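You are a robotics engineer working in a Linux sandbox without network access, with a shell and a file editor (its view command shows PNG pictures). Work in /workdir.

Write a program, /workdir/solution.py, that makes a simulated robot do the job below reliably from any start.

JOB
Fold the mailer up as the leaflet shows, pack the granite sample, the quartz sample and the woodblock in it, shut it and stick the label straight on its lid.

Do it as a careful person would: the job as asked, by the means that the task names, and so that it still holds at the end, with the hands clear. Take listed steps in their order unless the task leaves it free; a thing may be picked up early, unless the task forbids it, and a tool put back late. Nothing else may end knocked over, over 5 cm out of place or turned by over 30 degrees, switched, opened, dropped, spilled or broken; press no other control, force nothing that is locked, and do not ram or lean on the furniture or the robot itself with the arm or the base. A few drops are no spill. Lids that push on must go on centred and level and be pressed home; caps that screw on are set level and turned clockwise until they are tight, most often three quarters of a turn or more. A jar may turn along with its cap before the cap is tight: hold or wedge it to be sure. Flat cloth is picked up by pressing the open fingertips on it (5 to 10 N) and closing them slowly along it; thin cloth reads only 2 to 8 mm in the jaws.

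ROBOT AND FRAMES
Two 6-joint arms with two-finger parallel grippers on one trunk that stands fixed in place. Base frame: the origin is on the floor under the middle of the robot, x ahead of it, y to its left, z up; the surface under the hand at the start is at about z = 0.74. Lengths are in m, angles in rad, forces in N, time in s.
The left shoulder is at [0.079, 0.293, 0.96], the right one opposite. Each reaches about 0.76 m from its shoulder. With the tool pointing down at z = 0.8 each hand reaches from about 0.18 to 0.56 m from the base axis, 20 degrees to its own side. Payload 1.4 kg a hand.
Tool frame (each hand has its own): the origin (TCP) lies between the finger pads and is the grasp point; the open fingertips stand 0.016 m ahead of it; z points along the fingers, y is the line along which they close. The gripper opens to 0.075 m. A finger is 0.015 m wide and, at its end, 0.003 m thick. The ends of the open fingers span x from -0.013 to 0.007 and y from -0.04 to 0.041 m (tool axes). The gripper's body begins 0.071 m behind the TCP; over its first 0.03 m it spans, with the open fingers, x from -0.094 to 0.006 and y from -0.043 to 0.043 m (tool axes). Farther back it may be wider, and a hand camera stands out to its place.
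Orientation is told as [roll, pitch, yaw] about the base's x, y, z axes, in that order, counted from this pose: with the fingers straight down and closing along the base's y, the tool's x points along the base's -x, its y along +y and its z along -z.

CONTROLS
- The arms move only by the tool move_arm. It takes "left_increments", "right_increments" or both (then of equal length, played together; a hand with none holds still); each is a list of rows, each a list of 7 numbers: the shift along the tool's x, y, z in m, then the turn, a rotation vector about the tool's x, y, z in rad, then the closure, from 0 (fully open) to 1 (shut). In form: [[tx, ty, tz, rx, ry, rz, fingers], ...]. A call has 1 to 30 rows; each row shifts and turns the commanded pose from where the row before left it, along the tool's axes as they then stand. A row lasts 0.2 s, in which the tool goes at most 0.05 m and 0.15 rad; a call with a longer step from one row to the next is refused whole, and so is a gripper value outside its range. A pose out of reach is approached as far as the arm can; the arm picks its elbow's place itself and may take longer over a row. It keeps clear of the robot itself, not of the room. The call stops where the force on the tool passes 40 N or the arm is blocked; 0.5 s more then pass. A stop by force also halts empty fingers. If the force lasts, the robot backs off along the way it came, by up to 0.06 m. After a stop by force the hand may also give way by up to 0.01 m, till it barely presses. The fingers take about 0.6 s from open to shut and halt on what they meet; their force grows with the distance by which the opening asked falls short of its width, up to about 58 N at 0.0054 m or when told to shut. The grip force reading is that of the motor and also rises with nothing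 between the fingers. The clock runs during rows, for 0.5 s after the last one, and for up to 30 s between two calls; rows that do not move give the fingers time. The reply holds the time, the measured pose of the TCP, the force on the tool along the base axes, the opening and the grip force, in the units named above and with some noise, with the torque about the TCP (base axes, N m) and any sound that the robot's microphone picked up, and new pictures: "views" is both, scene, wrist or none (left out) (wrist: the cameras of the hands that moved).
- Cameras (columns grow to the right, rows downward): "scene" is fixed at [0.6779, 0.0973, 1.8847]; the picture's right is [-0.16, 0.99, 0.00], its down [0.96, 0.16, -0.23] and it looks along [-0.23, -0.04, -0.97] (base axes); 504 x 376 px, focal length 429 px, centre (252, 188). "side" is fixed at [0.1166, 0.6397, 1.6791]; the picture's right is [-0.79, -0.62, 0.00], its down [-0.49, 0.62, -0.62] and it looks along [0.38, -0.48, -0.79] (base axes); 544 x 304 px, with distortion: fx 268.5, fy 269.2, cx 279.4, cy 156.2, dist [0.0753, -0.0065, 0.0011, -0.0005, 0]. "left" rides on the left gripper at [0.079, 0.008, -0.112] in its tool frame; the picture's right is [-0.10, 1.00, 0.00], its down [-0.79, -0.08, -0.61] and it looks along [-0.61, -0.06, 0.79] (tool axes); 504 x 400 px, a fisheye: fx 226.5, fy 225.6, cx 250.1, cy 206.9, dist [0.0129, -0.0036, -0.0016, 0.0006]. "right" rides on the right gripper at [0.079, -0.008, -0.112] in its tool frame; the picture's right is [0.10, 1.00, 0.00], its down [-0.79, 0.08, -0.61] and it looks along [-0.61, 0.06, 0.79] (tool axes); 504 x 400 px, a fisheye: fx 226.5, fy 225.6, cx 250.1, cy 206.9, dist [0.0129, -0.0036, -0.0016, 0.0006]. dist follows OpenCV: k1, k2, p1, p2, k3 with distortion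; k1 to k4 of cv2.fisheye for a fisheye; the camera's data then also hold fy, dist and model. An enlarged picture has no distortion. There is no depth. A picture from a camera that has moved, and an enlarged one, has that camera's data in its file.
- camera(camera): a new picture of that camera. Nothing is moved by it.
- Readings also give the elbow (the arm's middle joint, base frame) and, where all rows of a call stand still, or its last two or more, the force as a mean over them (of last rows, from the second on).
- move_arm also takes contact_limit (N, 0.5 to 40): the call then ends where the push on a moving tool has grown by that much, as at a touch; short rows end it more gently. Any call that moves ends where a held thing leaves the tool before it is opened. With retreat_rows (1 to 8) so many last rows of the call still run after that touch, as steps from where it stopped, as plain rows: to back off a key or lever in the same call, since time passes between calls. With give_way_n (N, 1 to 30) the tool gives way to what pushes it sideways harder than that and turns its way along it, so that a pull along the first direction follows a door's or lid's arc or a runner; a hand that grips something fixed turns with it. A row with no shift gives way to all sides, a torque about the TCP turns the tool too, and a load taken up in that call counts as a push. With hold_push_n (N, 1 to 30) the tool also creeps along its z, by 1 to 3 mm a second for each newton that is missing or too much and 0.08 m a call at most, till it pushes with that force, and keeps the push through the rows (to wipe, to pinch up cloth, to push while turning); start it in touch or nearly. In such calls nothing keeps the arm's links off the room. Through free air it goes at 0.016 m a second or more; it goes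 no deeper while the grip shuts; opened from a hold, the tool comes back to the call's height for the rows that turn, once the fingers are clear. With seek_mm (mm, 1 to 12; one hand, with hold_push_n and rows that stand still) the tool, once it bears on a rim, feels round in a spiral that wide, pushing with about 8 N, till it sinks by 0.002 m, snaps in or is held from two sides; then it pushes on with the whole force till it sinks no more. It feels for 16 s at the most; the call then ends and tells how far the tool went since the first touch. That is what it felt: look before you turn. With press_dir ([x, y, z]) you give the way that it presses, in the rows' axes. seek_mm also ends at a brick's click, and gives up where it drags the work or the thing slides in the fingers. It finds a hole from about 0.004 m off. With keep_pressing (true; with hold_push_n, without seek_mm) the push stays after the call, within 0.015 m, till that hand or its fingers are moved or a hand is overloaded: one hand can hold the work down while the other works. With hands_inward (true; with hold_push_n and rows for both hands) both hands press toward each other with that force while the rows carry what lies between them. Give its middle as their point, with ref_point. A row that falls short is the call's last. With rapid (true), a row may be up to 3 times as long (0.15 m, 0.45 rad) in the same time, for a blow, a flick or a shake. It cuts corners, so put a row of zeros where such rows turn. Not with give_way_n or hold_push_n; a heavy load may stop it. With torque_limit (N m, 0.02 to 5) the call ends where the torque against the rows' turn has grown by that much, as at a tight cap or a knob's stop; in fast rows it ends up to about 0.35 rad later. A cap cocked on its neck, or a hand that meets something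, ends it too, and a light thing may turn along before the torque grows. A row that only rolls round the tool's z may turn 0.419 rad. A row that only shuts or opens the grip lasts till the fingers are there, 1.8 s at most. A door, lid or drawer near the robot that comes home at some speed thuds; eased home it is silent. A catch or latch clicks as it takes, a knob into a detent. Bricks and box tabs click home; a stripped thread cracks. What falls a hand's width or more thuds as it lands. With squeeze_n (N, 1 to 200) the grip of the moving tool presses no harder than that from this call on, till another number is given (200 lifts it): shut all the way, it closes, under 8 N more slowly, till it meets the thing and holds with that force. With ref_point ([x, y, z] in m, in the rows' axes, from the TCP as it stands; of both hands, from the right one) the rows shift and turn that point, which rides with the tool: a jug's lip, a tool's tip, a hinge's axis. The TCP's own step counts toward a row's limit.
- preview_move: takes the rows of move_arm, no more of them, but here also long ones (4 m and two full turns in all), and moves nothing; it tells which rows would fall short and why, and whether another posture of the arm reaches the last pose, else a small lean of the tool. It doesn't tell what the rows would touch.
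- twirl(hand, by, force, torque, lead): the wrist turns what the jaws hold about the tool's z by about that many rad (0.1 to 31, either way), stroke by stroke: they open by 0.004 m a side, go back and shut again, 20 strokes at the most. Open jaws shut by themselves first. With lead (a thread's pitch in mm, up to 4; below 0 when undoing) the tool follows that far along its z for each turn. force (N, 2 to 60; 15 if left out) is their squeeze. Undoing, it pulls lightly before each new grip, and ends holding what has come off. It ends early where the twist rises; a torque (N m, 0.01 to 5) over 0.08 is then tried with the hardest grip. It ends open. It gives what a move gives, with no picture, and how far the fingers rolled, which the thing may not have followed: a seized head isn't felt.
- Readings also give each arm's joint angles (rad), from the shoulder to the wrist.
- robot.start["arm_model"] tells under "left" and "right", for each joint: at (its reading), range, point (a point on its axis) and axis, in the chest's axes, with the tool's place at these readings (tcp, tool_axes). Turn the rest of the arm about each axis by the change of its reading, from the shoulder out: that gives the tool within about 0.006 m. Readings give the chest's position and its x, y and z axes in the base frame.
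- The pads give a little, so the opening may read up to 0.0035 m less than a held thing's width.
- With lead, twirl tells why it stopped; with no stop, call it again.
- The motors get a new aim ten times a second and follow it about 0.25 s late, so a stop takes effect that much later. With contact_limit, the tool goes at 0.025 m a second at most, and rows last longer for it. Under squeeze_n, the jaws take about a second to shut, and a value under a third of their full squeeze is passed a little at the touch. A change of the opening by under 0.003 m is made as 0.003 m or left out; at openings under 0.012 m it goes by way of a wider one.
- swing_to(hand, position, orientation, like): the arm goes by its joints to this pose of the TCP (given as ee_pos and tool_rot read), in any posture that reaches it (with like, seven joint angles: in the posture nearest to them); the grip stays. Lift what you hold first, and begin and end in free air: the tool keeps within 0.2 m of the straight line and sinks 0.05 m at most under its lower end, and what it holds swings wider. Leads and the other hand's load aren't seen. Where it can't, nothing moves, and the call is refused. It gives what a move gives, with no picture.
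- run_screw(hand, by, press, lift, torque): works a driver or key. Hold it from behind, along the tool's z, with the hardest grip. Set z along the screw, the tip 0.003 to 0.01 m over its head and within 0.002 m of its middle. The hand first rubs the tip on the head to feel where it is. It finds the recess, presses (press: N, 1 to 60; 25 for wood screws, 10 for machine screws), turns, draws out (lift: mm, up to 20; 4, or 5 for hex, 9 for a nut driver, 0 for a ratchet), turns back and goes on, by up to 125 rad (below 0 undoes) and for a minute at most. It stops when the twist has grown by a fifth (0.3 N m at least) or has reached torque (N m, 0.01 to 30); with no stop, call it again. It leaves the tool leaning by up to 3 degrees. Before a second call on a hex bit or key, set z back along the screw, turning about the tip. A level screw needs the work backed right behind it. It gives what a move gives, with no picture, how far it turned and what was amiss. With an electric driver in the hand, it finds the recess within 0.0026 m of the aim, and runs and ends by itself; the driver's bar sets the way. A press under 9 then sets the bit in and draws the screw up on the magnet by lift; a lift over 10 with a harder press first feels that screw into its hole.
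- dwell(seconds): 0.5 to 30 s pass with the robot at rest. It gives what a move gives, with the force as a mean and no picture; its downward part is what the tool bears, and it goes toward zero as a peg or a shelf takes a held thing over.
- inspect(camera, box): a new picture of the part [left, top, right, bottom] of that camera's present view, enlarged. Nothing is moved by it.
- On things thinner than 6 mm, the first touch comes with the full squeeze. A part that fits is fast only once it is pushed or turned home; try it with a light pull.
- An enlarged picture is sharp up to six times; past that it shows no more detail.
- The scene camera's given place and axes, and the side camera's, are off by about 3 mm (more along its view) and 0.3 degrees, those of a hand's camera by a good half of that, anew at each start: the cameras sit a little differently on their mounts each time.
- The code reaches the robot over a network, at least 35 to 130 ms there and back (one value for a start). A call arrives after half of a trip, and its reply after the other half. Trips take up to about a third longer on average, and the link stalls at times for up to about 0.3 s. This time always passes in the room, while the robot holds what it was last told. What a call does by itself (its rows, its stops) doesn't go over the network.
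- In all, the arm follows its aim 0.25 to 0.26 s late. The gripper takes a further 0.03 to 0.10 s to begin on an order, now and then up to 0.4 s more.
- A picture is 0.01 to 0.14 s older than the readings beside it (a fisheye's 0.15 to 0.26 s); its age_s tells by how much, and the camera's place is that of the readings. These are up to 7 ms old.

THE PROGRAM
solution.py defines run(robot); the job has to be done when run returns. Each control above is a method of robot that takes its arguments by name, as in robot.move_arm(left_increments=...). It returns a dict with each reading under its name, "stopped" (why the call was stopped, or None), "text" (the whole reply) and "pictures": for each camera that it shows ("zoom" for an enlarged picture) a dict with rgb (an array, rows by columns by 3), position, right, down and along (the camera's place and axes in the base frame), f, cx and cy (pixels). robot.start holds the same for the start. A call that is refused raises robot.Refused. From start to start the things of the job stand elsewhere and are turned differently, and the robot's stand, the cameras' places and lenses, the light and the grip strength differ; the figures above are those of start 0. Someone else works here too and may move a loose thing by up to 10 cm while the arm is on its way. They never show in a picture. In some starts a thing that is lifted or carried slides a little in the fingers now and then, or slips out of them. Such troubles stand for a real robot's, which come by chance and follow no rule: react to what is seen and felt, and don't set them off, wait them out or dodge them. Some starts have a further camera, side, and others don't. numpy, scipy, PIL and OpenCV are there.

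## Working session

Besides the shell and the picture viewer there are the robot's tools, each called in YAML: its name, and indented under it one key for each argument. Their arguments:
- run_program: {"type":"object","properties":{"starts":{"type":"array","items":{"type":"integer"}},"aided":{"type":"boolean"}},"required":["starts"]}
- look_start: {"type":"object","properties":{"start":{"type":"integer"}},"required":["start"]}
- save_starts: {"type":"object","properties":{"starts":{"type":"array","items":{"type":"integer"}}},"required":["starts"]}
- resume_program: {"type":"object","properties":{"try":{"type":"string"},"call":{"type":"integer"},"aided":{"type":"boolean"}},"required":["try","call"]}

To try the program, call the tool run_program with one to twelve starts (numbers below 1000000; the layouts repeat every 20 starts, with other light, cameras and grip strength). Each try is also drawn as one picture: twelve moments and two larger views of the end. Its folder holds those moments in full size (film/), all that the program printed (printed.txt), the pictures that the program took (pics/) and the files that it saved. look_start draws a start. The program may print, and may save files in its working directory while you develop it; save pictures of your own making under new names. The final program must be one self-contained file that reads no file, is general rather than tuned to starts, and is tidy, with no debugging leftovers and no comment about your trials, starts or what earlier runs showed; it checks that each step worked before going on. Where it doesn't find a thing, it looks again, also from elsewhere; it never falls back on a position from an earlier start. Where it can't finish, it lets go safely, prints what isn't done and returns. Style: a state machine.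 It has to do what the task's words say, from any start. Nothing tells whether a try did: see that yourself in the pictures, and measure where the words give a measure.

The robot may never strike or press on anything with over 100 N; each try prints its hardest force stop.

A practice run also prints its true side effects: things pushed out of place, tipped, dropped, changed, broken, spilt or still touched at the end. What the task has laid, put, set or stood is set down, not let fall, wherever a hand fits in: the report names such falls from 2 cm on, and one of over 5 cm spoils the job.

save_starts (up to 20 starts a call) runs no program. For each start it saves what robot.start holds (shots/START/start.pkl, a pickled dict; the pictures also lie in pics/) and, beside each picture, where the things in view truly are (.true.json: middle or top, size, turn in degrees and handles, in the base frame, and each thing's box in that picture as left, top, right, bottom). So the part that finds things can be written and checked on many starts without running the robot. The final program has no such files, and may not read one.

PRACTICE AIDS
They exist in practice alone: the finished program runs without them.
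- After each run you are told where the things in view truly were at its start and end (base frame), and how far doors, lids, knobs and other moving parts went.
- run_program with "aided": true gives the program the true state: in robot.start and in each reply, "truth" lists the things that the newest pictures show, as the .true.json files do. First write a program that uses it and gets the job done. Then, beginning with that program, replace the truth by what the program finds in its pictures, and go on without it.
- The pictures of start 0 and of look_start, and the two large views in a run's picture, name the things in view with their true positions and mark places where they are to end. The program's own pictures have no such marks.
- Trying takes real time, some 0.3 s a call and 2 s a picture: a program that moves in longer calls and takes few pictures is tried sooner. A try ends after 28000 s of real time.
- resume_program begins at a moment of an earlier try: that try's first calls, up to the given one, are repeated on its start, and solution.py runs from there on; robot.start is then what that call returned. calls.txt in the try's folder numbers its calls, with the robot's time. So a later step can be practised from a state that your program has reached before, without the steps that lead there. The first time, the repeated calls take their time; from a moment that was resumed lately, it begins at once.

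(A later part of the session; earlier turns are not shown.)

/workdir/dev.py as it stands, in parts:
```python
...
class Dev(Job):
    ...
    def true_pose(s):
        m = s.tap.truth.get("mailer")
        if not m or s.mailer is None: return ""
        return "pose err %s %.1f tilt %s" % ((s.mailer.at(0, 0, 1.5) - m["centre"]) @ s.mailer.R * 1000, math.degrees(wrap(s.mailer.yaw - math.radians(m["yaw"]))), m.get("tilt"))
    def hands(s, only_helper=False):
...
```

```bash
cd /workdir; for s in 120 122 124 126 127 128 129 132 133 139; do echo "-- $s"; grep -E "^(== (first|second)_side|stood |creasing|creased|rolling|rolled|TROUBLE| *TEXT)" runs/064_start$s/log.txt | awk '/^== first_side/{f=1} f' | head -9 | sed -E 's/ (l|r) \[[-0-9 ]+\] d\[[-0-9 ]+\] F\[[-0-9 ]+\] w[0-9.]+\/[0-9]+ \|/ |/; s/ (rfe|rbe|lw|lid|tuck|rw)=-?[0-9]+//g; s/pose err//; s/tilt [0-9]+//; s/  +/ /g' | cut -c1-190; done
```

```text
-- 120
== first_side #197 t409
stood #201 t415 l [ 96 -12 116] d[-3 0 3] F[-1 0 0] w70.3/0 | lo=84 lt=21 li=4 ro=38 rt=30 ri=1 | [-5.1 1.9 -0.6] 0.4 
creasing #203 t420 l [ 93 -12 68] d[-3 -2 3] F[ 0 2 -8] w46.6/0 | lfe=87 lbe=88 lo=73 lt=93 li=11 ro=38 rt=30 ri=1 | [-5.1 2.9 -0.6] 0.4 
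creased #205 t431 l [ 93 -12 68] d[-3 -1 3] F[ 0 0 -6] w46.8/0 | lfe=87 lbe=89 lo=73 lt=94 li=11 ro=38 rt=30 ri=1 | [-5.1 1.9 -0.6] 0.4 
rolling #207 t433 l [ 75 -12 68] d[10 -4 1] F[-2 2 -4] w49.4/0 | lfe=94 lbe=89 lo=76 lt=94 li=9 ro=38 rt=30 ri=1 | [-5.1 1.9 -0.6] 0.4 
rolling #209 t436 l [ 86 -12 14] d[-16 13 48] F[ -1 12 -31] w28.8/16 | lfe=120 lbe=90 lo=90 lt=90 li=14 ro=29 rt=30 ri=1 | [-8.1 -8.1 -0.6] 3.4 
rolled #211 t438 l [ 98 -12 22] d[-12 14 40] F[ -3 10 -24] w27.1/28 | lfe=119 lbe=90 lo=90 lt=89 li=16 ro=29 rt=30 ri=1 | [-8.1 -8.1 -0.6] 3.4 
stood again #264 t517 l [103 -12 58] d[-6 2 14] F[-2 2 -7] w36.0/0 | lfe=99 lbe=88 lo=56 lt=58 li=60 ro=30 rt=29 ri=1 | [-16.1 -8. -0.6] 1.4 
rolling #266 t521 l [ 86 -12 14] d[-25 23 54] F[ 0 12 -31] w28.8/17 | lfe=102 lbe=92 lo=56 lt=68 li=49 ro=30 rt=29 ri=1 | [-16.2 -15. -0.6] 4.4 
-- 122
== first_side #182 t394
stood #186 t400 l [ 93 -12 116] d[-2 -1 0] F[-1 2 1] w69.4/0 | lo=86 lt=22 li=4 ro=37 rt=30 ri=1 | [-2.9 4.2 -1.9] 0.2 
creasing #188 t406 l [ 93 -12 68] d[-7 0 4] F[ 0 1 -8] w46.8/0 | lfe=87 lbe=88 lo=74 lt=92 li=12 ro=37 rt=30 ri=1 | [-2.9 4.2 -0.9] 0.2 
creased #190 t416 l [ 93 -12 68] d[-7 -1 3] F[ 1 1 -6] w46.8/0 | lfe=87 lbe=89 lo=74 lt=93 li=12 ro=37 rt=30 ri=1 | [-2.9 4.2 -0.9] 0.2 
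rolling #192 t418 l [ 75 -12 68] d[ 9 -2 2] F[-2 1 -7] w49.6/0 | lfe=89 lbe=89 lo=75 lt=93 li=12 ro=37 rt=30 ri=1 | [-2.9 4.2 -0.9] 0.2 
 TEXT #193 stopped in row 12 (left hand): the force on the tool passed its limit at 42 N (the readings are from after the stop); the commanded pose is now the measured one
TROUBLE a move was stopped on its way
== first_side #218 t480
stood again #224 t492 l [103 -12 58] d[-7 11 9] F[-2 0 -2] w36.4/0 | lfe=84 lbe=84 lo=43 lt=99 li=6 ro=35 rt=30 ri=1 | [-30.7 -0.9 -1.4] 2.9 
-- 124
== first_side #231 t452
stood #235 t457 l [ 82 -12 112] d[-1 -1 0] F[-1 0 0] w69.6/0 | lo=82 lt=40 li=3 ro=39 rt=29 ri=1 | [-1.9 4.6 -0.8] 0.6 
creasing #237 t462 l [ 93 -12 68] d[-12 -2 5] F[ 1 2 -8] w47.1/0 | lfe=91 lbe=88 lo=72 lt=89 li=15 ro=39 rt=29 ri=1 | [-1.9 4.6 0.2] 0.6 
creased #239 t473 l [ 93 -12 68] d[-12 -2 4] F[ 1 1 -7] w47.1/0 | lfe=91 lbe=89 lo=71 lt=92 li=14 ro=39 rt=29 ri=1 | [-1.9 4.6 0.2] 0.6 
rolling #241 t475 l [ 75 -12 68] d[ 4 -3 2] F[-2 1 -6] w49.9/0 | lfe=94 lbe=89 lo=73 lt=94 li=12 ro=39 rt=29 ri=1 | [-1.9 4.6 0.2] 0.6 
rolling #243 t478 l [ 86 -12 14] d[-13 12 43] F[ -3 13 -29] w29.9/28 | lfe=112 lbe=110 lo=91 lt=-1 li=122 ro=31 rt=29 ri=1 | [-2.9 -1.4 0.2] 3.6 
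rolled #245 t480 l [ 98 -12 22] d[-6 9 10] F[ 0 0 -1] w21.8/0 | lfe=89 lbe=90 lo=89 lt=56 li=107 ro=30 rt=29 ri=1 | [-4. -2.4 0.2] 3.6 
 TEXT #271 stopped in row 11 (left hand): the force on the tool passed its limit at 40 N (the readings are from after the stop); the commanded pose is now the measured one
TROUBLE a move was stopped on its way
-- 126
== first_side #292 t564
stood #296 t570 l [ 93 -12 116] d[-4 0 0] F[0 0 0] w69.9/0 | lo=86 lt=23 li=4 ro=36 rt=31 | [-4.6 4.8 -0.1] 1.1 
creasing #298 t575 l [ 93 -12 68] d[-7 -1 1] F[ 1 1 -8] w46.8/0 | lfe=87 lbe=89 lo=73 lt=94 li=11 ro=36 rt=31 | [-4.6 4.8 0.9] 1.1 
creased #300 t586 l [ 93 -12 68] d[-7 -1 1] F[ 0 0 -8] w46.8/0 | lfe=87 lbe=89 lo=73 lt=94 li=11 ro=36 rt=31 | [-4.6 4.8 0.9] 1.1 
rolling #302 t588 l [ 75 -12 68] d[10 -3 -1] F[-3 1 -4] w49.6/0 | lfe=91 lbe=89 lo=74 lt=94 li=10 ro=36 rt=31 | [-4.6 4.8 0.9] 1.1 
 TEXT #303 stopped in row 12 (left hand): the force on the tool passed its limit at 43 N (the readings are from after the stop); the commanded pose is now the measured one
TROUBLE a move was stopped on its way
== first_side #325 t641
stood #333 t654 l [109 -12 116] d[-7 1 2] F[ 1 0 -1] w70.3/0 | lfe=83 lt=55 li=6 ro=34 rt=31 | [ 8.3 1.9 -0.9] 0.7 
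-- 127
== first_side #280 t563
stood #284 t569 l [ 84 -12 113] d[-3 2 1] F[-1 1 0] w69.8/0 | lo=84 lt=34 li=3 ro=40 rt=9 | [-3.2 3.4 -1. ] -0.1 
creasing #286 t574 l [ 93 -12 68] d[-3 0 1] F[ 1 0 -6] w46.2/0 | lfe=88 lbe=89 lo=78 lt=92 li=9 ro=40 rt=9 | [-3.2 3.4 -0. ] -0.1 
creased #288 t585 l [ 93 -12 68] d[-3 0 0] F[ 0 0 -6] w46.1/0 | lfe=88 lbe=89 lo=78 lt=92 li=9 ro=40 rt=9 | [-3.2 3.4 -0. ] -0.1 
rolling #290 t586 l [ 75 -12 68] d[ 6 -2 -1] F[-2 0 -1] w49.1/0 | lfe=89 lbe=89 lo=86 lt=91 li=7 ro=40 rt=9 | [-3.2 3.4 -0. ] -0.1 
rolling #292 t590 l [ 86 -12 14] d[-8 4 4] F[ 3 -1 0] w25.5/1 | lfe=89 lbe=90 lo=89 lt=94 li=68 ro=40 rt=9 | [-3.2 3.4 -0. ] -0.1 
 TEXT #293 stopped in row 4 (left hand): the held thing left the tool; the commanded pose is now the measured one
rolled #296 t595 l [ 98 -12 22] d[-5 3 3] F[0 0 2] w21.2/3 | lfe=89 lbe=90 lo=89 lt=85 li=81 ro=39 rt=9 | [-3.2 2.4 -3. ] -0.1 
 TEXT #297 stopped in row 3 (left hand): the held thing left the tool; the commanded pose is now the measured one
-- 128
== first_side #186 t395
stood #190 t400 l [ 82 -12 112] d[-1 -2 0] F[-2 1 0] w69.6/0 | lo=79 lt=44 li=5 ro=38 rt=32 ri=1 | [-3.1 2.9 -0.3] 0.2 
creasing #192 t405 l [ 93 -12 68] d[-12 -1 5] F[ 1 1 -9] w47.3/0 | lfe=88 lbe=89 lo=65 lt=94 li=13 ro=38 rt=32 ri=1 | [-3.1 2.9 -0.3] 0.2 
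creased #194 t416 l [ 93 -12 68] d[-12 -1 5] F[ 1 1 -9] w47.0/0 | lfe=89 lbe=89 lo=65 lt=95 li=13 ro=38 rt=32 ri=1 | [-3.1 2.9 -0.3] -0.8 
rolling #196 t418 l [ 75 -12 68] d[ 5 -2 4] F[-2 2 -9] w49.9/0 | lfe=91 lbe=89 lo=65 lt=95 li=13 ro=38 rt=32 ri=1 | [-3.1 2.9 -0.3] -0.8 
 TEXT #197 stopped in row 12 (left hand): the force on the tool passed its limit at 43 N (the readings are from after the stop); the commanded pose is now the measured one
TROUBLE a move was stopped on its way
== first_side #220 t470
stood again #224 t480 l [103 -12 58] d[2 6 7] F[-3 1 -4] w36.5/1 | lfe=107 lbe=109 lo=41 lt=82 li=40 ro=36 rt=31 ri=1 | [-8.9 -1.6 -1. ] 0.6 
-- 129
== first_side #237 t473
stood #241 t479 l [ 95 -12 116] d[-3 -1 1] F[0 1 0] w69.7/0 | lo=86 lt=18 li=4 ro=38 rt=30 | [-3.6 2.4 0.5] 0.2 
creasing #243 t484 l [ 93 -12 68] d[-5 -3 1] F[ 1 2 -8] w47.8/0 | lfe=87 lbe=89 lo=76 lt=91 li=12 ro=38 rt=30 | [-4.6 3.4 0.5] -0.8 
creased #245 t495 l [ 93 -12 68] d[-4 -3 0] F[ 1 0 -6] w47.8/0 | lfe=87 lbe=89 lo=76 lt=93 li=11 ro=38 rt=30 | [-3.6 3.4 0.5] -0.8 
rolling #247 t497 l [ 75 -12 68] d[ 3 -4 -2] F[-2 0 -2] w50.8/0 | lfe=89 lbe=89 lo=84 lt=93 li=7 ro=38 rt=30 | [-3.6 3.4 0.5] -0.8 
 TEXT #248 stopped in row 15 (left hand): the held thing left the tool; the commanded pose is now the measured one
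rolling #251 t504 l [ 86 -12 14] d[-8 3 5] F[ 2 3 -6] w24.6/6 | lfe=89 lbe=90 lo=89 lt=96 li=65 ro=38 rt=30 | [-3.6 1.4 0.5] 0.2 
 TEXT #252 stopped in row 4 (left hand): the held thing left the tool; the commanded pose is now the measured one
rolled #255 t508 l [ 98 -12 22] d[-3 3 2] F[2 0 2] w21.6/1 | lfe=89 lbe=90 lo=89 lt=80 li=85 ro=38 rt=30 | [-2.6 0.3 -0.5] 0.2 
-- 132
== first_side #190 t406
stood #194 t412 l [ 98 -12 116] d[-3 0 2] F[-1 0 0] w69.9/0 | lo=86 lt=16 li=4 ro=40 rt=28 ri=1 | [-3.4 3.6 0.3] 0.5 
creasing #196 t418 l [ 93 -12 68] d[-8 2 1] F[ 0 0 -5] w48.3/0 | lfe=88 lbe=89 lo=84 lt=84 li=12 ro=40 rt=28 ri=1 | [-4.3 4.7 0.3] 0.5 
creased #198 t429 l [ 93 -12 68] d[-8 1 1] F[ 1 0 -5] w48.3/0 | lfe=88 lbe=89 lo=84 lt=86 li=11 ro=40 rt=28 ri=1 | [-4.3 4.7 0.3] 0.5 
rolling #200 t431 l [ 75 -12 68] d[ 4 -1 -1] F[-2 2 -3] w48.3/0 | lfe=96 lbe=89 lo=88 lt=86 li=8 ro=40 rt=28 ri=1 | [-4.4 3.7 0.3] 0.5 
rolling #202 t434 l [ 86 -12 14] d[-7 3 3] F[ 1 -1 -1] w26.2/0 | lfe=90 lbe=90 lo=89 lt=92 li=72 ro=40 rt=28 ri=1 | [-3.4 3.6 0.3] 0.5 
rolled #204 t436 l [ 98 -12 22] d[-5 1 -1] F[2 0 3] w22.0/5 | lfe=89 lbe=90 lo=89 lt=87 li=79 ro=40 rt=28 ri=1 | [-3.3 4.6 -1.7] -0.5 
 TEXT #205 stopped in row 3 (left hand): the held thing left the tool; the commanded pose is now the measured one
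 TEXT #208 stopped in row 1 (left hand): the held thing left the tool; the commanded pose is now the measured one
-- 133
== first_side #241 t470
stood #245 t476 l [ 83 -12 112] d[-3 -2 1] F[ 0 2 -1] w69.7/0 | lo=81 lt=40 li=4 ro=40 rt=31 ri=1 | [-3.6 2.2 -0. ] 0.1 
creasing #247 t480 l [ 93 -12 68] d[-6 -5 2] F[ 1 2 -11] w46.5/0 | lfe=87 lbe=88 lo=70 lt=94 li=12 ro=40 rt=31 ri=1 | [-3.6 2.2 -0. ] 0.1 
creased #249 t491 l [ 93 -12 68] d[-5 -5 2] F[ 0 2 -11] w46.5/0 | lfe=87 lbe=88 lo=70 lt=94 li=12 ro=40 rt=31 ri=1 | [-3.6 2.2 -0. ] 0.1 
rolling #251 t493 l [ 75 -12 68] d[10 -5 1] F[-2 1 -7] w49.3/0 | lfe=91 lbe=88 lo=71 lt=94 li=12 ro=40 rt=31 ri=1 | [-3.6 2.2 -0. ] 0.1 
 TEXT #252 stopped in row 15 (left hand): the force on the tool passed its limit at 41 N (the readings are from after the stop); the commanded pose is now the measured one
TROUBLE a move was stopped on its way
== first_side #274 t547
stood again #280 t559 l [103 -12 58] d[-4 8 7] F[-2 1 -2] w35.8/0 | lfe=86 lbe=85 lo=47 lt=55 li=65 ro=32 rt=31 ri=1 | [-21.8 2.5 -0.3] -1.3 
-- 139
== first_side #259 t509
stood #263 t515 l [ 91 -12 115] d[-3 -1 -1] F[0 1 0] w70.1/0 | lo=86 lt=23 li=4 ro=38 rt=31 | [-4. 3.1 -0. ] 0.5 
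creasing #265 t520 l [ 93 -12 68] d[-7 -1 2] F[ 0 1 -11] w48.7/0 | lfe=90 lbe=89 lo=77 lt=91 li=13 ro=38 rt=31 | [-4. 3.1 -0. ] 0.5 
creased #267 t531 l [ 93 -12 68] d[-7 -1 1] F[ 1 1 -10] w48.7/0 | lfe=91 lbe=89 lo=77 lt=91 li=13 ro=38 rt=31 | [-3. 2.2 -0. ] 0.5 
rolling #269 t533 l [ 75 -12 68] d[ 3 -4 -1] F[ 0 2 -5] w48.5/0 | lfe=99 lbe=89 lo=81 lt=92 li=10 ro=38 rt=31 | [-3. 2.2 -0. ] 0.5 
rolling #271 t537 l [ 86 -12 14] d[-8 15 6] F[ 2 -2 -2] w26.2/1 | lfe=89 lbe=90 lo=89 lt=92 li=72 ro=26 rt=31 | [ -5.1 -11.9 -0. ] 6.5 
rolled #273 t538 l [ 98 -12 22] d[-6 6 -1] F[1 0 0] w22.6/7 | lfe=89 lbe=90 lo=89 lt=88 li=77 ro=31 rt=31 | [-5.3 -9. -1. ] 4.5 
 TEXT #274 stopped in row 3 (left hand): the held thing left the tool; the commanded pose is now the measured one
 TEXT #279 heard: click, click
```

```bash
cd /workdir && wc -l src/*.py && cat src/h_fold.py
```

```text
   111 src/a_kin.py
    55 src/b_cam.py
   132 src/c_model.py
   155 src/d_track.py
   150 src/d_u_things.py
   356 src/e_rig.py
   172 src/g_work.py
   327 src/g_x_arrange.py
   444 src/h_fold.py
    85 src/i_pack.py
   197 src/j_lid.py
   128 src/k_label.py
    53 src/l_run.py
  2365 total


FRONT_HOLD = (-52, 28, -26)
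FRONT_WALL = Flap((80, -59, 1.5), (0, -1, 0), 63)
FRONT_POSES = [(92, 2, -19), (90, 35, -18)]
ROLL_V = -12


class Folding(Arranging):
    """The states that make a tray of the blank."""

    def hold(self, u, v, push, pose):
        """The helper presses the floor down with its shut fingertips."""
        z = CARD + 6 * cos_sin(pose[1])[1]
        self.work(helper=land(u, v, z, push, over=self.aim_of(OTHER[self.hand])[2], tool=pose, gap=0, pad=0))
        self.note("hold")

    def pry(self, flap, inward, onward, top, pose=None, spin=0.0):
        """Lifts a flat panel's edge by the friction of an open finger's pad, far enough for a crease to keep some.

        With `spin` the hand, held as `pose`, turns along by that share of the panel's angle."""
        reach, outside = flap.length, flap.at(0, flap.length + 11)
        way = [dict(at=(*outside[:2], 14)), dict(at=(*outside[:2], -1), pace=4), dict(push=(0, 0, -4), rows=2),
               dict(at=flap.at(0, reach + 5, 1.5), push=(0, 0, -2), rows=2),
               dict(at=flap.at(0, reach, 1.5), push=flap.push(0, 4, -2), rows=3),
               dict(push=flap.push(0, inward, -2), rows=3)]
        for a in sweep(0, top, 3)[1:]:
            way.append(dict(at=flap.at(a, reach - 6 * spin * (a / top) ** 2) - (0, 0, 1.5),
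                            push=flap.push(a, inward, onward * min(1, 0.3 + a / 13))))
            if spin:
                way[-1]["tool"] = rot(EX, -math.radians(spin * a)) @ tool(*pose)
        self.work(way, rest=2)
        self.note("pried")
        self.work([dict(push=(0, 0, 0), rows=2), dict(at=flap.at(top, reach + 14), rows=2)], rest=2)

    def catch(self, flap, angle, poses, depth, need, inward, top=50, gap=26):
        """Takes a free edge onto the pad of an open finger, `depth` above its tip, and lifts it from `angle` to `top`.

        The hand goes from the first of its two poses toward the second; `need` is the push that the crease takes."""
        reach, under = flap.length, hand_up(poses[0]) * depth
        edge, beside = flap.at(angle, reach), flap.at(0, reach + 9)
        gaps = self.arms[self.hand].aim["gap"] / MM, gap
        way = [dict(at=(*beside[:2], max(edge[2] - under[2], 0) + 22), tool=poses[0]),
               dict(at=(*beside[:2], edge[2] - under[2]), pace=4),
               dict(at=edge - under, push=flap.push(angle, min(inward, 2), 0), pace=5), dict(rows=2)]
        for a in sweep(angle, max(angle, top), 5)[1:]:
            share = min(1, (a - angle) / 15)
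            way.append(dict(at=flap.at(a, reach) - under, push=flap.push(a, max(min(inward, 2), share * inward), share * need),
                            tool=blend(a, (30, 90), poses), gap=np.interp(a, (20, 60), gaps)))
        self.work(way)
        self.note("caught")

    def lay_over(self, flap, poses, radius, need, last, gap=26):
        """Pushes a caught panel over to `last` with the fingertip, and lets it come back."""
        self.work([dict(at=flap.at(a, radius, 1.5), push=flap.push(a, 0, 1.2 * need), tool=blend(a, (30, 90), poses), gap=gap)
                   for a in sweep(60, last, 9)], rest=2)
        self.note("folded")
        self.let_back(flap, radius, last)

    def let_back(self, flap, radius, angle):
        way = [dict(at=flap.at(a, radius, 1.5), push=(0, 0, 0), gap=np.interp(a, (80, 120), (45, 26))) for a in sweep(angle, 70, 16)]
        self.work(way + [dict(at=(*flap.at(70, radius)[:2], flap.length + 32))], rest=2)

    def front_overhangs(self):
        return self.mailer.at(80, -122, 0)[0] < self.edge - 0.003

    def start_front(self):
        """The front wall is too stiff to be pried up. Its ear is not, and lets a pad slide in as far as the wall's corner."""
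        ear, spot, pose = "right front ear", (10, -5), (106, 2, -26)
        self.hand, self.in_work = "right", ("front", ear)
        if self.front_overhangs() or self.angle("front") > 25:
            return "front_wall"
        self.work([dict(at=(166, -80, 100), tool=(-18, 8, 8), pad=-1, gap=40)], [dict(at=(*spot, 100), tool=FRONT_HOLD, gap=0, pad=0)])
        self.work([dict(at=(166, -80, 50))], [dict(at=(*spot, 40))], rest=2)
        self.observe(self.hand)
        if self.angle("front") > 6:
            self.work([dict(at=(166, -80, 100))])
            return "front_wall"
        self.hold(*spot, 19, FRONT_HOLD)
        for push, enough in ((4, 16 if self.attempt else 8), (5, 8)):
            if self.angle(ear) < enough:
                self.pry(Flap((99.8, -80, 1.5), (1, 0, 0), 55.2), push, 0.9, 36 + 4 * self.attempt)
                self.observe(self.hand, {ear: (12, 0, 25)})
        self.require(ear, 7)
        self.work([dict(at=(160, -100, 70)), dict(at=(124, -133, 45), tool=pose, pad=1, gap=70)], rest=2)
        self.observe(self.hand, {ear: self.angle(ear)})
        self.work([dict(at=(124, -129, 14), tool=pose), dict(at=(124, -129, -1), pace=4), dict(push=(0, 0, -2), rows=2),
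                   dict(push=(0, 0, -0.5))], [dict(push=(1.5, -3, -19))], rest=1)
        z = self.place_of(self.hand)[2] - 1.5 * min(self.attempt, 2)
        self.work([dict(at=(124, -118, z), tool=pose, push=(0, 2.5, 0), pace=3), dict(rows=2)]
                  + [dict(at=(u, -118, z + 0.5), push=(-0.6 * n, n, 0.35 * n), pace=4) for u, n in ((116, 3), (108, 4.2), (100, 5.5))], rest=2)
        self.note("zipped")
        wall, under = Flap((self.place_of(self.hand)[0], -59, 1.5), (0, -1, 0), 63), hand_up((92, 2, -26)) * 6
        self.work([dict(at=wall.at(a, 63) - under, push=wall.push(a, 4.5, min(3.5, a / 4)) - (2, 0, 0), rows=1 + (a < 8))
                   for a in sweep(7, 42, 5)], rest=1)
        self.note("lifted")
        self.work([dict(at=wall.at(20, 63) - under, push=(0, 0, 0), rows=4), dict(at=wall.at(20, 76) - under, rows=2),
                   dict(at=(80, -133, 40), tool=FRONT_POSES[0], gap=75)], [dict(rows=4)] + self.lift_off("left", 40), rest=2)
        self.observe(self.hand, {"front": (15, 0), ear: self.angle(ear)})
        self.require("front", 5)
        return "front_wall"

    def catch_front(self):
        """The helper holds the floor down out of the wall's way, and the front wall is taken from below."""
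        spot = 37, 30
        over = [dict(at=(*spot, np.clip(self.aim_of("left")[2], 40, 100)), tool=FRONT_HOLD, gap=0, pad=0)]
        if self.aim_of("right")[2] < 60:
            self.work(helper=over)
        else:
            self.work([dict(at=(80, -133, 100), tool=FRONT_POSES[0], pad=1, gap=75)], over)
            self.work([dict(at=(80, -133, 40 + self.angle("front") / 2))], [dict(at=(*spot, 40))], rest=2)
            self.observe(self.hand)
        self.hold(*spot, 19, FRONT_HOLD)
        self.work(helper=[dict(push=(0, -3, -19), rows=2)])
        depth = 15 if self.front_overhangs() else min(15, FRONT_WALL.at(self.angle("front"), 63)[2] - 3)
        self.catch(FRONT_WALL, self.angle("front"), FRONT_POSES, depth, 3.5, 4.1, gap=75)

    def front_wall(self):
        """The front wall is bent well over and held there, so that it stands by itself.

        Its ear jams against the side panel on the way and lifts the floor; so the floor is held lightly then,
        and the wall is pushed harder until the ear gives."""
        def finger(a, force, radius=49):
            return dict(at=wall.at(a, radius, 1.5), push=wall.push(a, 0, force), tool=blend(a, (30, 90), FRONT_POSES),
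                        gap=np.interp(a, (60, 90), (75, 26)))

        def braced(force, weight=10):
            return [dict(push=(0, -0.7 * force, -weight), rows=2)]

        self.hand, self.in_work = "right", ("front",)
        wall, aim, force = FRONT_WALL, 96, 4.5
        self.catch_front()
        self.work([finger(a, force) for a in sweep(60, aim, 9)], rest=2)
        for _ in range(12):
            _, v, z = self.place_of(self.hand) - wall.crease
            reached = math.degrees(math.atan2(z, -v))
            if reached > 122:
                break
            aim, force = reached + 10, np.clip(force + 0.15 * (aim - reached), 4.5, 10)
            self.work([dict(finger(aim, force), rows=2)], braced(force), rest=2)
            self.note("forced %.1f" % force)
        self.work([finger(a, 7.5, 52) for a in sweep(132, 148, 6)], braced(2, 15), rest=2)
        self.rig.wait(15)
        self.note("folded")
        self.let_back(wall, 52, 148)
        self.observe(self.hand, {"front": (88, 55, 15), "right front ear": (-8, 10)})
        self.work(helper=self.lift_off("left"))
        self.require("front", 72)
        return "ears"

    def ears(self):
        """Folds the two ears of one side."""
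        self.hand = "right" if self.mailer.angles["right back ear"] < 65 else "left"
        self.work([dict(at=(150, -70, 100), tool=(-30, 25, 10), gap=0, pad=0)],
                  [dict(at=(-60, 25, 110), tool=(-95, 38, 0), gap=0, pad=0)], rest=2)
        self.observe(self.hand, {"front": self.angle("front")})
        self.hold(-60, 25, 18, (-95, 38, 0))
        for part, fold in (("front ear", self.front_ear), ("back ear", self.back_ear)):
            self.in_work = (f"{self.hand} {part}",)
            if self.angle(part) < 65:
                fold()
                self.require(*self.in_work, 65)
        self.work(self.lift_off(self.hand), self.lift_off(OTHER[self.hand]))
        return "ears" if self.hand == "right" else "straighten"

    def front_ear(self):
        """The shut fingertips swing the ear round, low down so that the soft wall is hardly pushed."""
        name, wall = self.hand + " front ear", Flap((99.8, -59, 1.5), (0, -1, 0), 63)
        angle = self.mailer.angles["front"]
        flap = Flap(wall.at(angle, 17), (1, 0, 0), 55, wall.along(angle + 90))

        def finger(a, behind=3.5):
            return dict(at=flap.at(a, 42, behind), tool=blend(a, (0, 156), [(-62, 20, 12), (58, 20, 24)]))

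        first = finger(0, 21)
        way = [dict(first, at=first["at"] + (0, 0, 70)), first]
        self.work(way + [dict(finger(a), push=flap.push(a, 0, 1.3)) for a in sweep(0, 156, 12)], rest=3)
        self.note("ear folded")
        way = [dict(finger(a), push=(0, 0, 0)) for a in sweep(156, 65, 24)]
        self.work(way + [dict(at=finger(65)["at"] + (10, 0, 75))], rest=2)
        self.observe(self.hand, {name: (82, 30), "front": angle})

    def back_ear(self):
        name, flap = self.hand + " back ear", Flap((99.8, 85, 1.5), (1, 0, 0), 55.2)
        self.work([dict(at=(166, 85, 90), tool=(-15, 17, 8), pad=-1, gap=50), dict(at=(166, 85, 50))], rest=2)
        self.observe(self.hand)
        for inward in (4, 6):
            if self.angle(name) < 7:
                self.pry(flap, inward, 0.9, 42)
                self.observe(self.hand, {name: (16, 0)})
        self.require(name, 7)
        poses = [(0, 27, 20), (0, 27, 8)]
        self.catch(flap, self.angle(name), poses, min(15, flap.at(self.angle(name), 55)[2] - 3), 0.9, 2.5)
        self.lay_over(flap, poses, 44, 0.9, 158)
        self.observe(self.hand, {name: (84, 45, 16)})

    def sides(self):
        """Bends one side half way up."""
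        self.hand = "right" if self.mailer.angles["right outer"] < 28 else "left"
        self.in_work = outer, top = self.hand + " outer", self.hand + " top"
        flap, pose = Flap((103.3, 0, 1.5), (1, 0, 0), 131.2), (-18, 8, 8)

        def bend():
            return self.angle("top") + self.angle("inner")

        def edge():
            return self.side_point(self.angle("outer"), bend(), 68) - flap.crease

        self.work([dict(at=(245, 0, 140), tool=pose, pad=-1, gap=70)], [dict(at=(-50, 8, 140), tool=(-35, 20, -8), gap=0, pad=0)])
        self.work([dict(at=(245, 0, 50 + edge()[2]))], rest=2)
        self.observe(self.hand)
        self.hold(-50, 8, 16, (-35, 20, -8))
        for inward in (5, 6):
            if edge()[2] < 6:
                self.pry(flap, inward, 0.75, 42, pose, 0.8)
                self.observe(self.hand, {outer: 4, top: (18, 0)})
        u, _, z = edge()
        if z < 6:
            raise Trouble(f"the {self.hand} side does not come up")
        flap, poses = Flap(flap.crease, flap.out, math.hypot(u, z) - 1), [(0, 24, 25), (0, 24, 14)]
        self.catch(flap, math.degrees(math.atan2(z, u)), poses, min(28, z - 1.5), 0.7, np.interp(bend(), (8, 28), (2.2, 0.9)), gap=34)
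        self.lay_over(flap, poses, flap.length - 20, 0.7, 102 + bend() / 2, gap=34)
        self.observe(self.hand, {outer: (45, 5), top: self.angle("top")})
        self.work(helper=self.lift_off(OTHER[self.hand], 140))
        self.require(outer, 28)
        return "sides" if self.hand == "right" else "to_last_place"

    @staticmethod
    def side_point(outer, bend, radius, behind=0.0, v=0.0):
        """A place on a side's inner wall, for the outer wall's angle and the bend at its top."""
        crease = Flap((103.3, v, 1.5), (1, 0, 0), 63).at(outer, 63)
        strip = Flap(crease, (1, 0, 0), 6.9).at(outer + min(bend, 90), 6.9)
        return Flap(strip, (1, 0, 0), 61.3).at(outer + bend, radius - 6.9, behind)

    def nudge_front(self):
        """The work on the ears and sides leaves the front wall leaning out; it is held upright for a while."""
        self.hand, self.in_work = "left", ("front",)
        self.work([dict(at=(60, -92, 110), tool=(35, 20, 0), gap=0, pad=0)], [dict(at=(-50, 8, 120), tool=(-35, 20, -8), gap=0, pad=0)], rest=2)
        self.observe(self.hand, {"front": self.angle("front")})
        self.hold(-50, 8, 12, (-35, 20, -8))
        self.work([dict(at=(60, -92, 45)), dict(at=(60, -70, 45), push=(0, 1.2, 0), pace=4)], rest=2)
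        self.note("nudged")
        self.rig.wait(10)
        self.work([dict(at=(60, -90, 45), push=(0, 0, 0), pace=4), dict(at=(60, -90, 110))], self.lift_off("right", 130), rest=2)
        self.observe(self.hand, {"front": 86})
        return "back_wall"

    def back_wall(self):
        """The back wall is cranked up by its ear, which may turn but not slide in the jaws, and is kept there."""
        if self.seated("left"):
            return "second_side"
        self.hand, self.in_work = "right", ("back",)
        wall, start = Flap((99.8, 59, 1.5), (0, 1, 0), 63), np.clip(self.angle("back"), 0, 90)

        def grip(angle, force=0.0):
            tilt, splay = np.interp(angle, (0, 85), (14, 45)), np.interp(angle, (0, 25, 60, 90), (7, 12, 12, 2))
            lean = splay * cos_sin(angle)[0] / cos_sin(tilt)[0]
            pose = splay * cos_sin(angle)[1] - lean * cos_sin(tilt)[1], tilt, lean
            return dict(at=wall.at(angle, 45, -44) - 5 * hand_up(pose) + (0.75 * splay, 0, 0), tool=pose,
                        push=wall.push(angle + 44, 0, force))

        first = grip(start)
        self.work([dict(first, at=first["at"] + (0, -20, 70), gap=34, pad=0)],
                  [dict(at=(45, -15, 130), tool=(-10, 24, -26), gap=0, pad=0)], rest=2)
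        self.observe(self.hand, {"right back ear": self.mailer.angles["right back ear"]})
        self.hold(45, -15, 20, (-10, 24, -26))
        self.work([dict(first, pace=12)])
        for squeeze in (2, 7, 12):
            self.work([dict(gap=0, rows=5)], rest=2, squeeze_n=squeeze)
            self.note("gripped %d" % squeeze)
            if self.arms[self.hand].squeeze > 7.5:
                break
        self.require_grip(self.hand, "the back wall's ear")
        force, marks = 6.5, (start, *(a for a in (30, 55, 75) if a > start), 92, 92, 92)
        for begin, end in zip(marks, marks[1:]):
            way = [grip(a, force) for a in sweep(begin, end, 5)]
            self.work(way, [dict(push=(0, -0.7 * point["push"][1], -20)) for point in way], rest=1)
            self.note("cranked")
            lag = (way[-1]["at"] - self.place_of(self.hand)) @ wall.along(end + 134)
            if end > 90 and lag < 5:
                break
            force = min(force + 0.2 * lag, 12)
        else:
            raise Trouble("the back wall does not stand up")
        self.work([dict(push=(0, 0, -10), rows=4)], [dict(push=(0, 0, -20), rows=4)], rest=2)
        self.work([dict(rows=3)], squeeze_n=200)
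        self.note("pressed")
        self.require_grip(self.hand, "the back wall's ear")
        self.mailer = self.mailer.folded({"back": 90})
        self.work(helper=[dict(push=(0, 0, 0)), dict(at=(25, -28, 70)), dict(at=(-30, -50, 140))])
        self.note("held", ("right", "left", "side"))
        return "first_side"

    def roll(self):
        """Stands a side up and rolls its inner wall in, until the tabs click into the floor's slots."""
        outer = self.hand + " outer"
        self.work([dict(at=(190, ROLL_V, 150), tool=(14, 28, 0), pad=1, gap=24)], rest=2)
        self.observe(self.hand, {outer: self.angle("outer"), "back": (90, 45, 22)})
        self.require("back", 80)
        self.in_work = (outer, self.hand + " top", "back") if self.hand == "left" else (outer, self.hand + " top")
        self.clicks_before.setdefault(self.hand, self.rig.clicks)
        for _ in range(4):
            bend = self.angle("top") + self.angle("inner")
            if bend < 70:
                self.stand_open_side(bend)
                self.crease_top(bend)
                self.roll_in(90)
            else:
                self.stand_rolled_side()
                self.roll_in(112)
            self.seat()
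            if not self.seated(self.hand):
                self.size_up_side()
                if self.angle("outer") > 75:
                    self.press_side()
            if self.seated(self.hand):
                return self.heed_clicks()
        raise Trouble(f"the {self.hand} side's tabs do not click home")

    def stand_open_side(self, bend):
        """The back of the inner finger pushes a side upright by its inner wall."""
        first = self.angle("outer")
        beside = self.side_point(first, bend, 71)[0] + 24
        way = [dict(at=(beside, ROLL_V, 150)), dict(at=(beside, ROLL_V, self.side_point(first, bend, 46)[2]))]
        way += [dict(at=self.side_point(a, bend, 52, 5, ROLL_V), push=(-1, 0, 0), gap=np.interp(a, (55, 85), (24, 70)))
                for a in sweep(first, 90, 8)]
        self.work(way, rest=1)
        self.note("stood")

    def stand_rolled_side(self):
        """The outer finger pushes a side that has sprung open upright, while the inner one passes over it."""
        wall, first = Flap((103.3, ROLL_V, 1.5), (1, 0, 0), 63), min(self.angle("outer"), 85)
        beside = wall.at(first, 63)[0] + 16
        way = [dict(at=(beside, ROLL_V, 100), tool=(0, 26, 38), pad=-1, gap=60), dict(at=(beside, ROLL_V, wall.at(first, 52)[2]), pace=10),
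               dict(rows=3)]
        way += [dict(at=wall.at(a, 52, 1.5), push=wall.push(a, 0, 1.5)) for a in sweep(first, 92, 8)]
        self.work(way + [dict(rows=2), dict(at=wall.at(92, 56, 1.5), tool=(0, 28, 0), gap=36, rows=8)], rest=1)
        self.note("stood again")

    def on_inner_wall(self, bend, radius, outer=90.0):
        """The waypoint with the inner fingertip on a side's inner wall and the other finger beyond its outer wall."""
        at, force, (c, s) = self.side_point(outer, bend, radius, 3, ROLL_V), np.interp(radius, (28, 58), (3.2, 1.6)), cos_sin(outer + bend)
        beyond = np.interp(bend, (125, 160), (125, 112)) + 90 - outer
        return dict(at=at, pad=1, gap=min(75, beyond - at[0]), push=np.array([-force * s, 0, force * c]),
                    tool=(np.interp(bend, (120, 160), (14, 0)), 28, np.interp(bend, (50, 85, 115, 160), (0, -9, -9, 0))))

    def crease_top(self, start):
        """The tabs only go home if the crease at the outer wall's top has lost its spring. So the fingertip pushes
        close to that crease, lets the wall lean out and holds the inner wall down on the ears for a while."""
        near, way = max(start + 15, 35), []
        for bend in sweep(start, 104, 6):
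            point = self.on_inner_wall(bend, np.interp(bend, (start, near), (52, 28)), np.interp(bend, (58, 92), (90, 74)))
            way.append(dict(point, push=point["push"] - (0, 0, 1.2 * (start < bend < 70)), rows=1 + (bend < near + 3)))
        self.work(way + [dict(push=(0, 0, -5.5), rows=2)], rest=1)
        self.note("creasing")
        self.rig.wait(10)
        self.note("creased")
        self.work([dict(push=(0, 0, -2.6), rows=2), dict(self.on_inner_wall(88, 28), rows=4)])
        self.note("rolling")

    def roll_in(self, start):
        """The inner fingertip folds the inner wall down and draws it toward the floor, while the jaws narrow."""
        slide = (85, 135) if start < 100 else (125, 150)
        self.work([self.on_inner_wall(bend, np.interp(bend, slide, (28, 58))) for bend in sweep(start, 172, 6)])
        self.note("rolling")
        self.work([dict(at=(98, ROLL_V, 22), pad=0, gap=22, push=(0, 0, 0), rows=3)], rest=1)
        self.note("rolled")

    def seat(self):
        """The jaws pinch the double wall and slide down it, which takes the tabs to their slots and pushes them in."""
        arm = self.arms[self.hand]
        for squeeze in (13, 11, 14, 12, 16):
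            self.work([dict(at=(99, ROLL_V, 24), gap=13, push=(0, 0, 0), rows=2), dict(rows=1)])
            self.work([dict(gap=0, rows=6)], rest=1, squeeze_n=squeeze)
            self.note("pinched %d" % squeeze)
            if arm.width < 0.006:
                break
            push, pinched = min(2 * arm.squeeze + 2, 27), self.place_of(self.hand)[2]
            self.work([dict(at=(99, ROLL_V, pinched - 2), push=(0, 0, -push), rows=8)], rest=3)
            self.note("slid down %d" % push)
            if not self.seated(self.hand) and self.place_of(self.hand)[2] > pinched - 9:
                self.work([dict(push=(0, 0, -push - np.clip(33 + arm.push[2], 0, 11)), rows=5)], rest=3)
                self.note("slid on")
            self.work([dict(at=(99, ROLL_V, self.place_of(self.hand)[2]), push=(0, 0, 0), rows=4), dict(rows=2), dict(gap=13, rows=3)])
            if self.seated(self.hand):
                break
        self.work([dict(gap=30, rows=2), dict(at=(self.place_of(self.hand)[0], -20, 88))], rest=2, squeeze_n=200)

    def size_up_side(self):
        """Sees how far a side that has not clicked home has sprung open."""
        outer, top, inner = (f"{self.hand} {part}" for part in ("outer", "top", "inner"))
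        self.mailer = self.mailer.folded({top: 60, self.hand + " front ear": 89, self.hand + " back ear": 89})
        standing = self.glance({outer: (90, 52, 15), inner: (100, 70)})[outer]
        self.mailer = self.mailer.folded({outer: standing, top: 38, inner: 82})
        self.note("let go %.0f" % standing)

    def press_side(self):
        """The shut fingertips press a standing side home from above."""
        self.press_on(self.hand, (self.aim_of(self.hand)[0] - 4.5, -14, 69), 5, (100, 0, -20))
        for push in (15, 22):
            if not self.seated(self.hand) and self.place_of(self.hand)[2] > 61:
                self.work([dict(push=(0, 0, -push), rows=3)], rest=2)
                self.note("pressed %d" % push)
        self.work(self.lift_off(self.hand, 100))

    def seated(self, hand):
        return self.rig.clicks > self.clicks_before.get(hand, math.inf)

    def heed_clicks(self):
        """A side whose tabs have clicked home stands square, and keeps the ears and the walls so."""
        for hand in filter(self.seated, SIDE):
            square = ["front", "back", *(f"{hand} {part}" for part in ("front ear", "back ear", "outer", "top", "inner"))]
            self.mailer = self.mailer.folded(dict.fromkeys(square, 89.5))
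            self.in_work = tuple(name for name in self.in_work if name not in square)

    def first_side(self):
        self.hand = "left"
        self.roll()
        self.work(self.lift_off("left", 120), [dict(push=(0, 0, 0), rows=2)])
        self.work(helper=[dict(gap=34, rows=3), dict(at=(-99.8, -30, 150))])
        self.note("released", ("right", "side"))
        return "second_side"

    def steady(self):
        """The helper takes hold of the front wall and bears down on it, unless it does so already."""
        helper = OTHER[self.hand]
        if not self.pressing(helper):
            self.work(helper=[dict(at=(-150, -59, 135), gap=40), dict(at=(-72, -59, 110), tool=(-90, 33, 0), pad=0)], rest=2)
            self.observe(helper)
            self.work(helper=[dict(at=(-66, -59, 85)), dict(at=(-64, -59, 48), pace=10), dict(gap=0, rows=4)], rest=2, squeeze_n=200)
            self.require_grip(helper, "the front wall")
            self.work(helper=[dict(push=(0, 0, -10), rows=2)], rest=1)
            self.note("hold")

    def let_go_of_front(self):
        return self.lift_off(OTHER[self.hand], 110, 36) + [dict(at=(-170, -59, 135))]

    def second_side(self):
        self.hand = "right"
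        if not self.seated("right"):
            self.steady()
            self.roll()
            self.work(self.lift_off("right"), self.let_go_of_front(), rest=2)
        return "pack"
```

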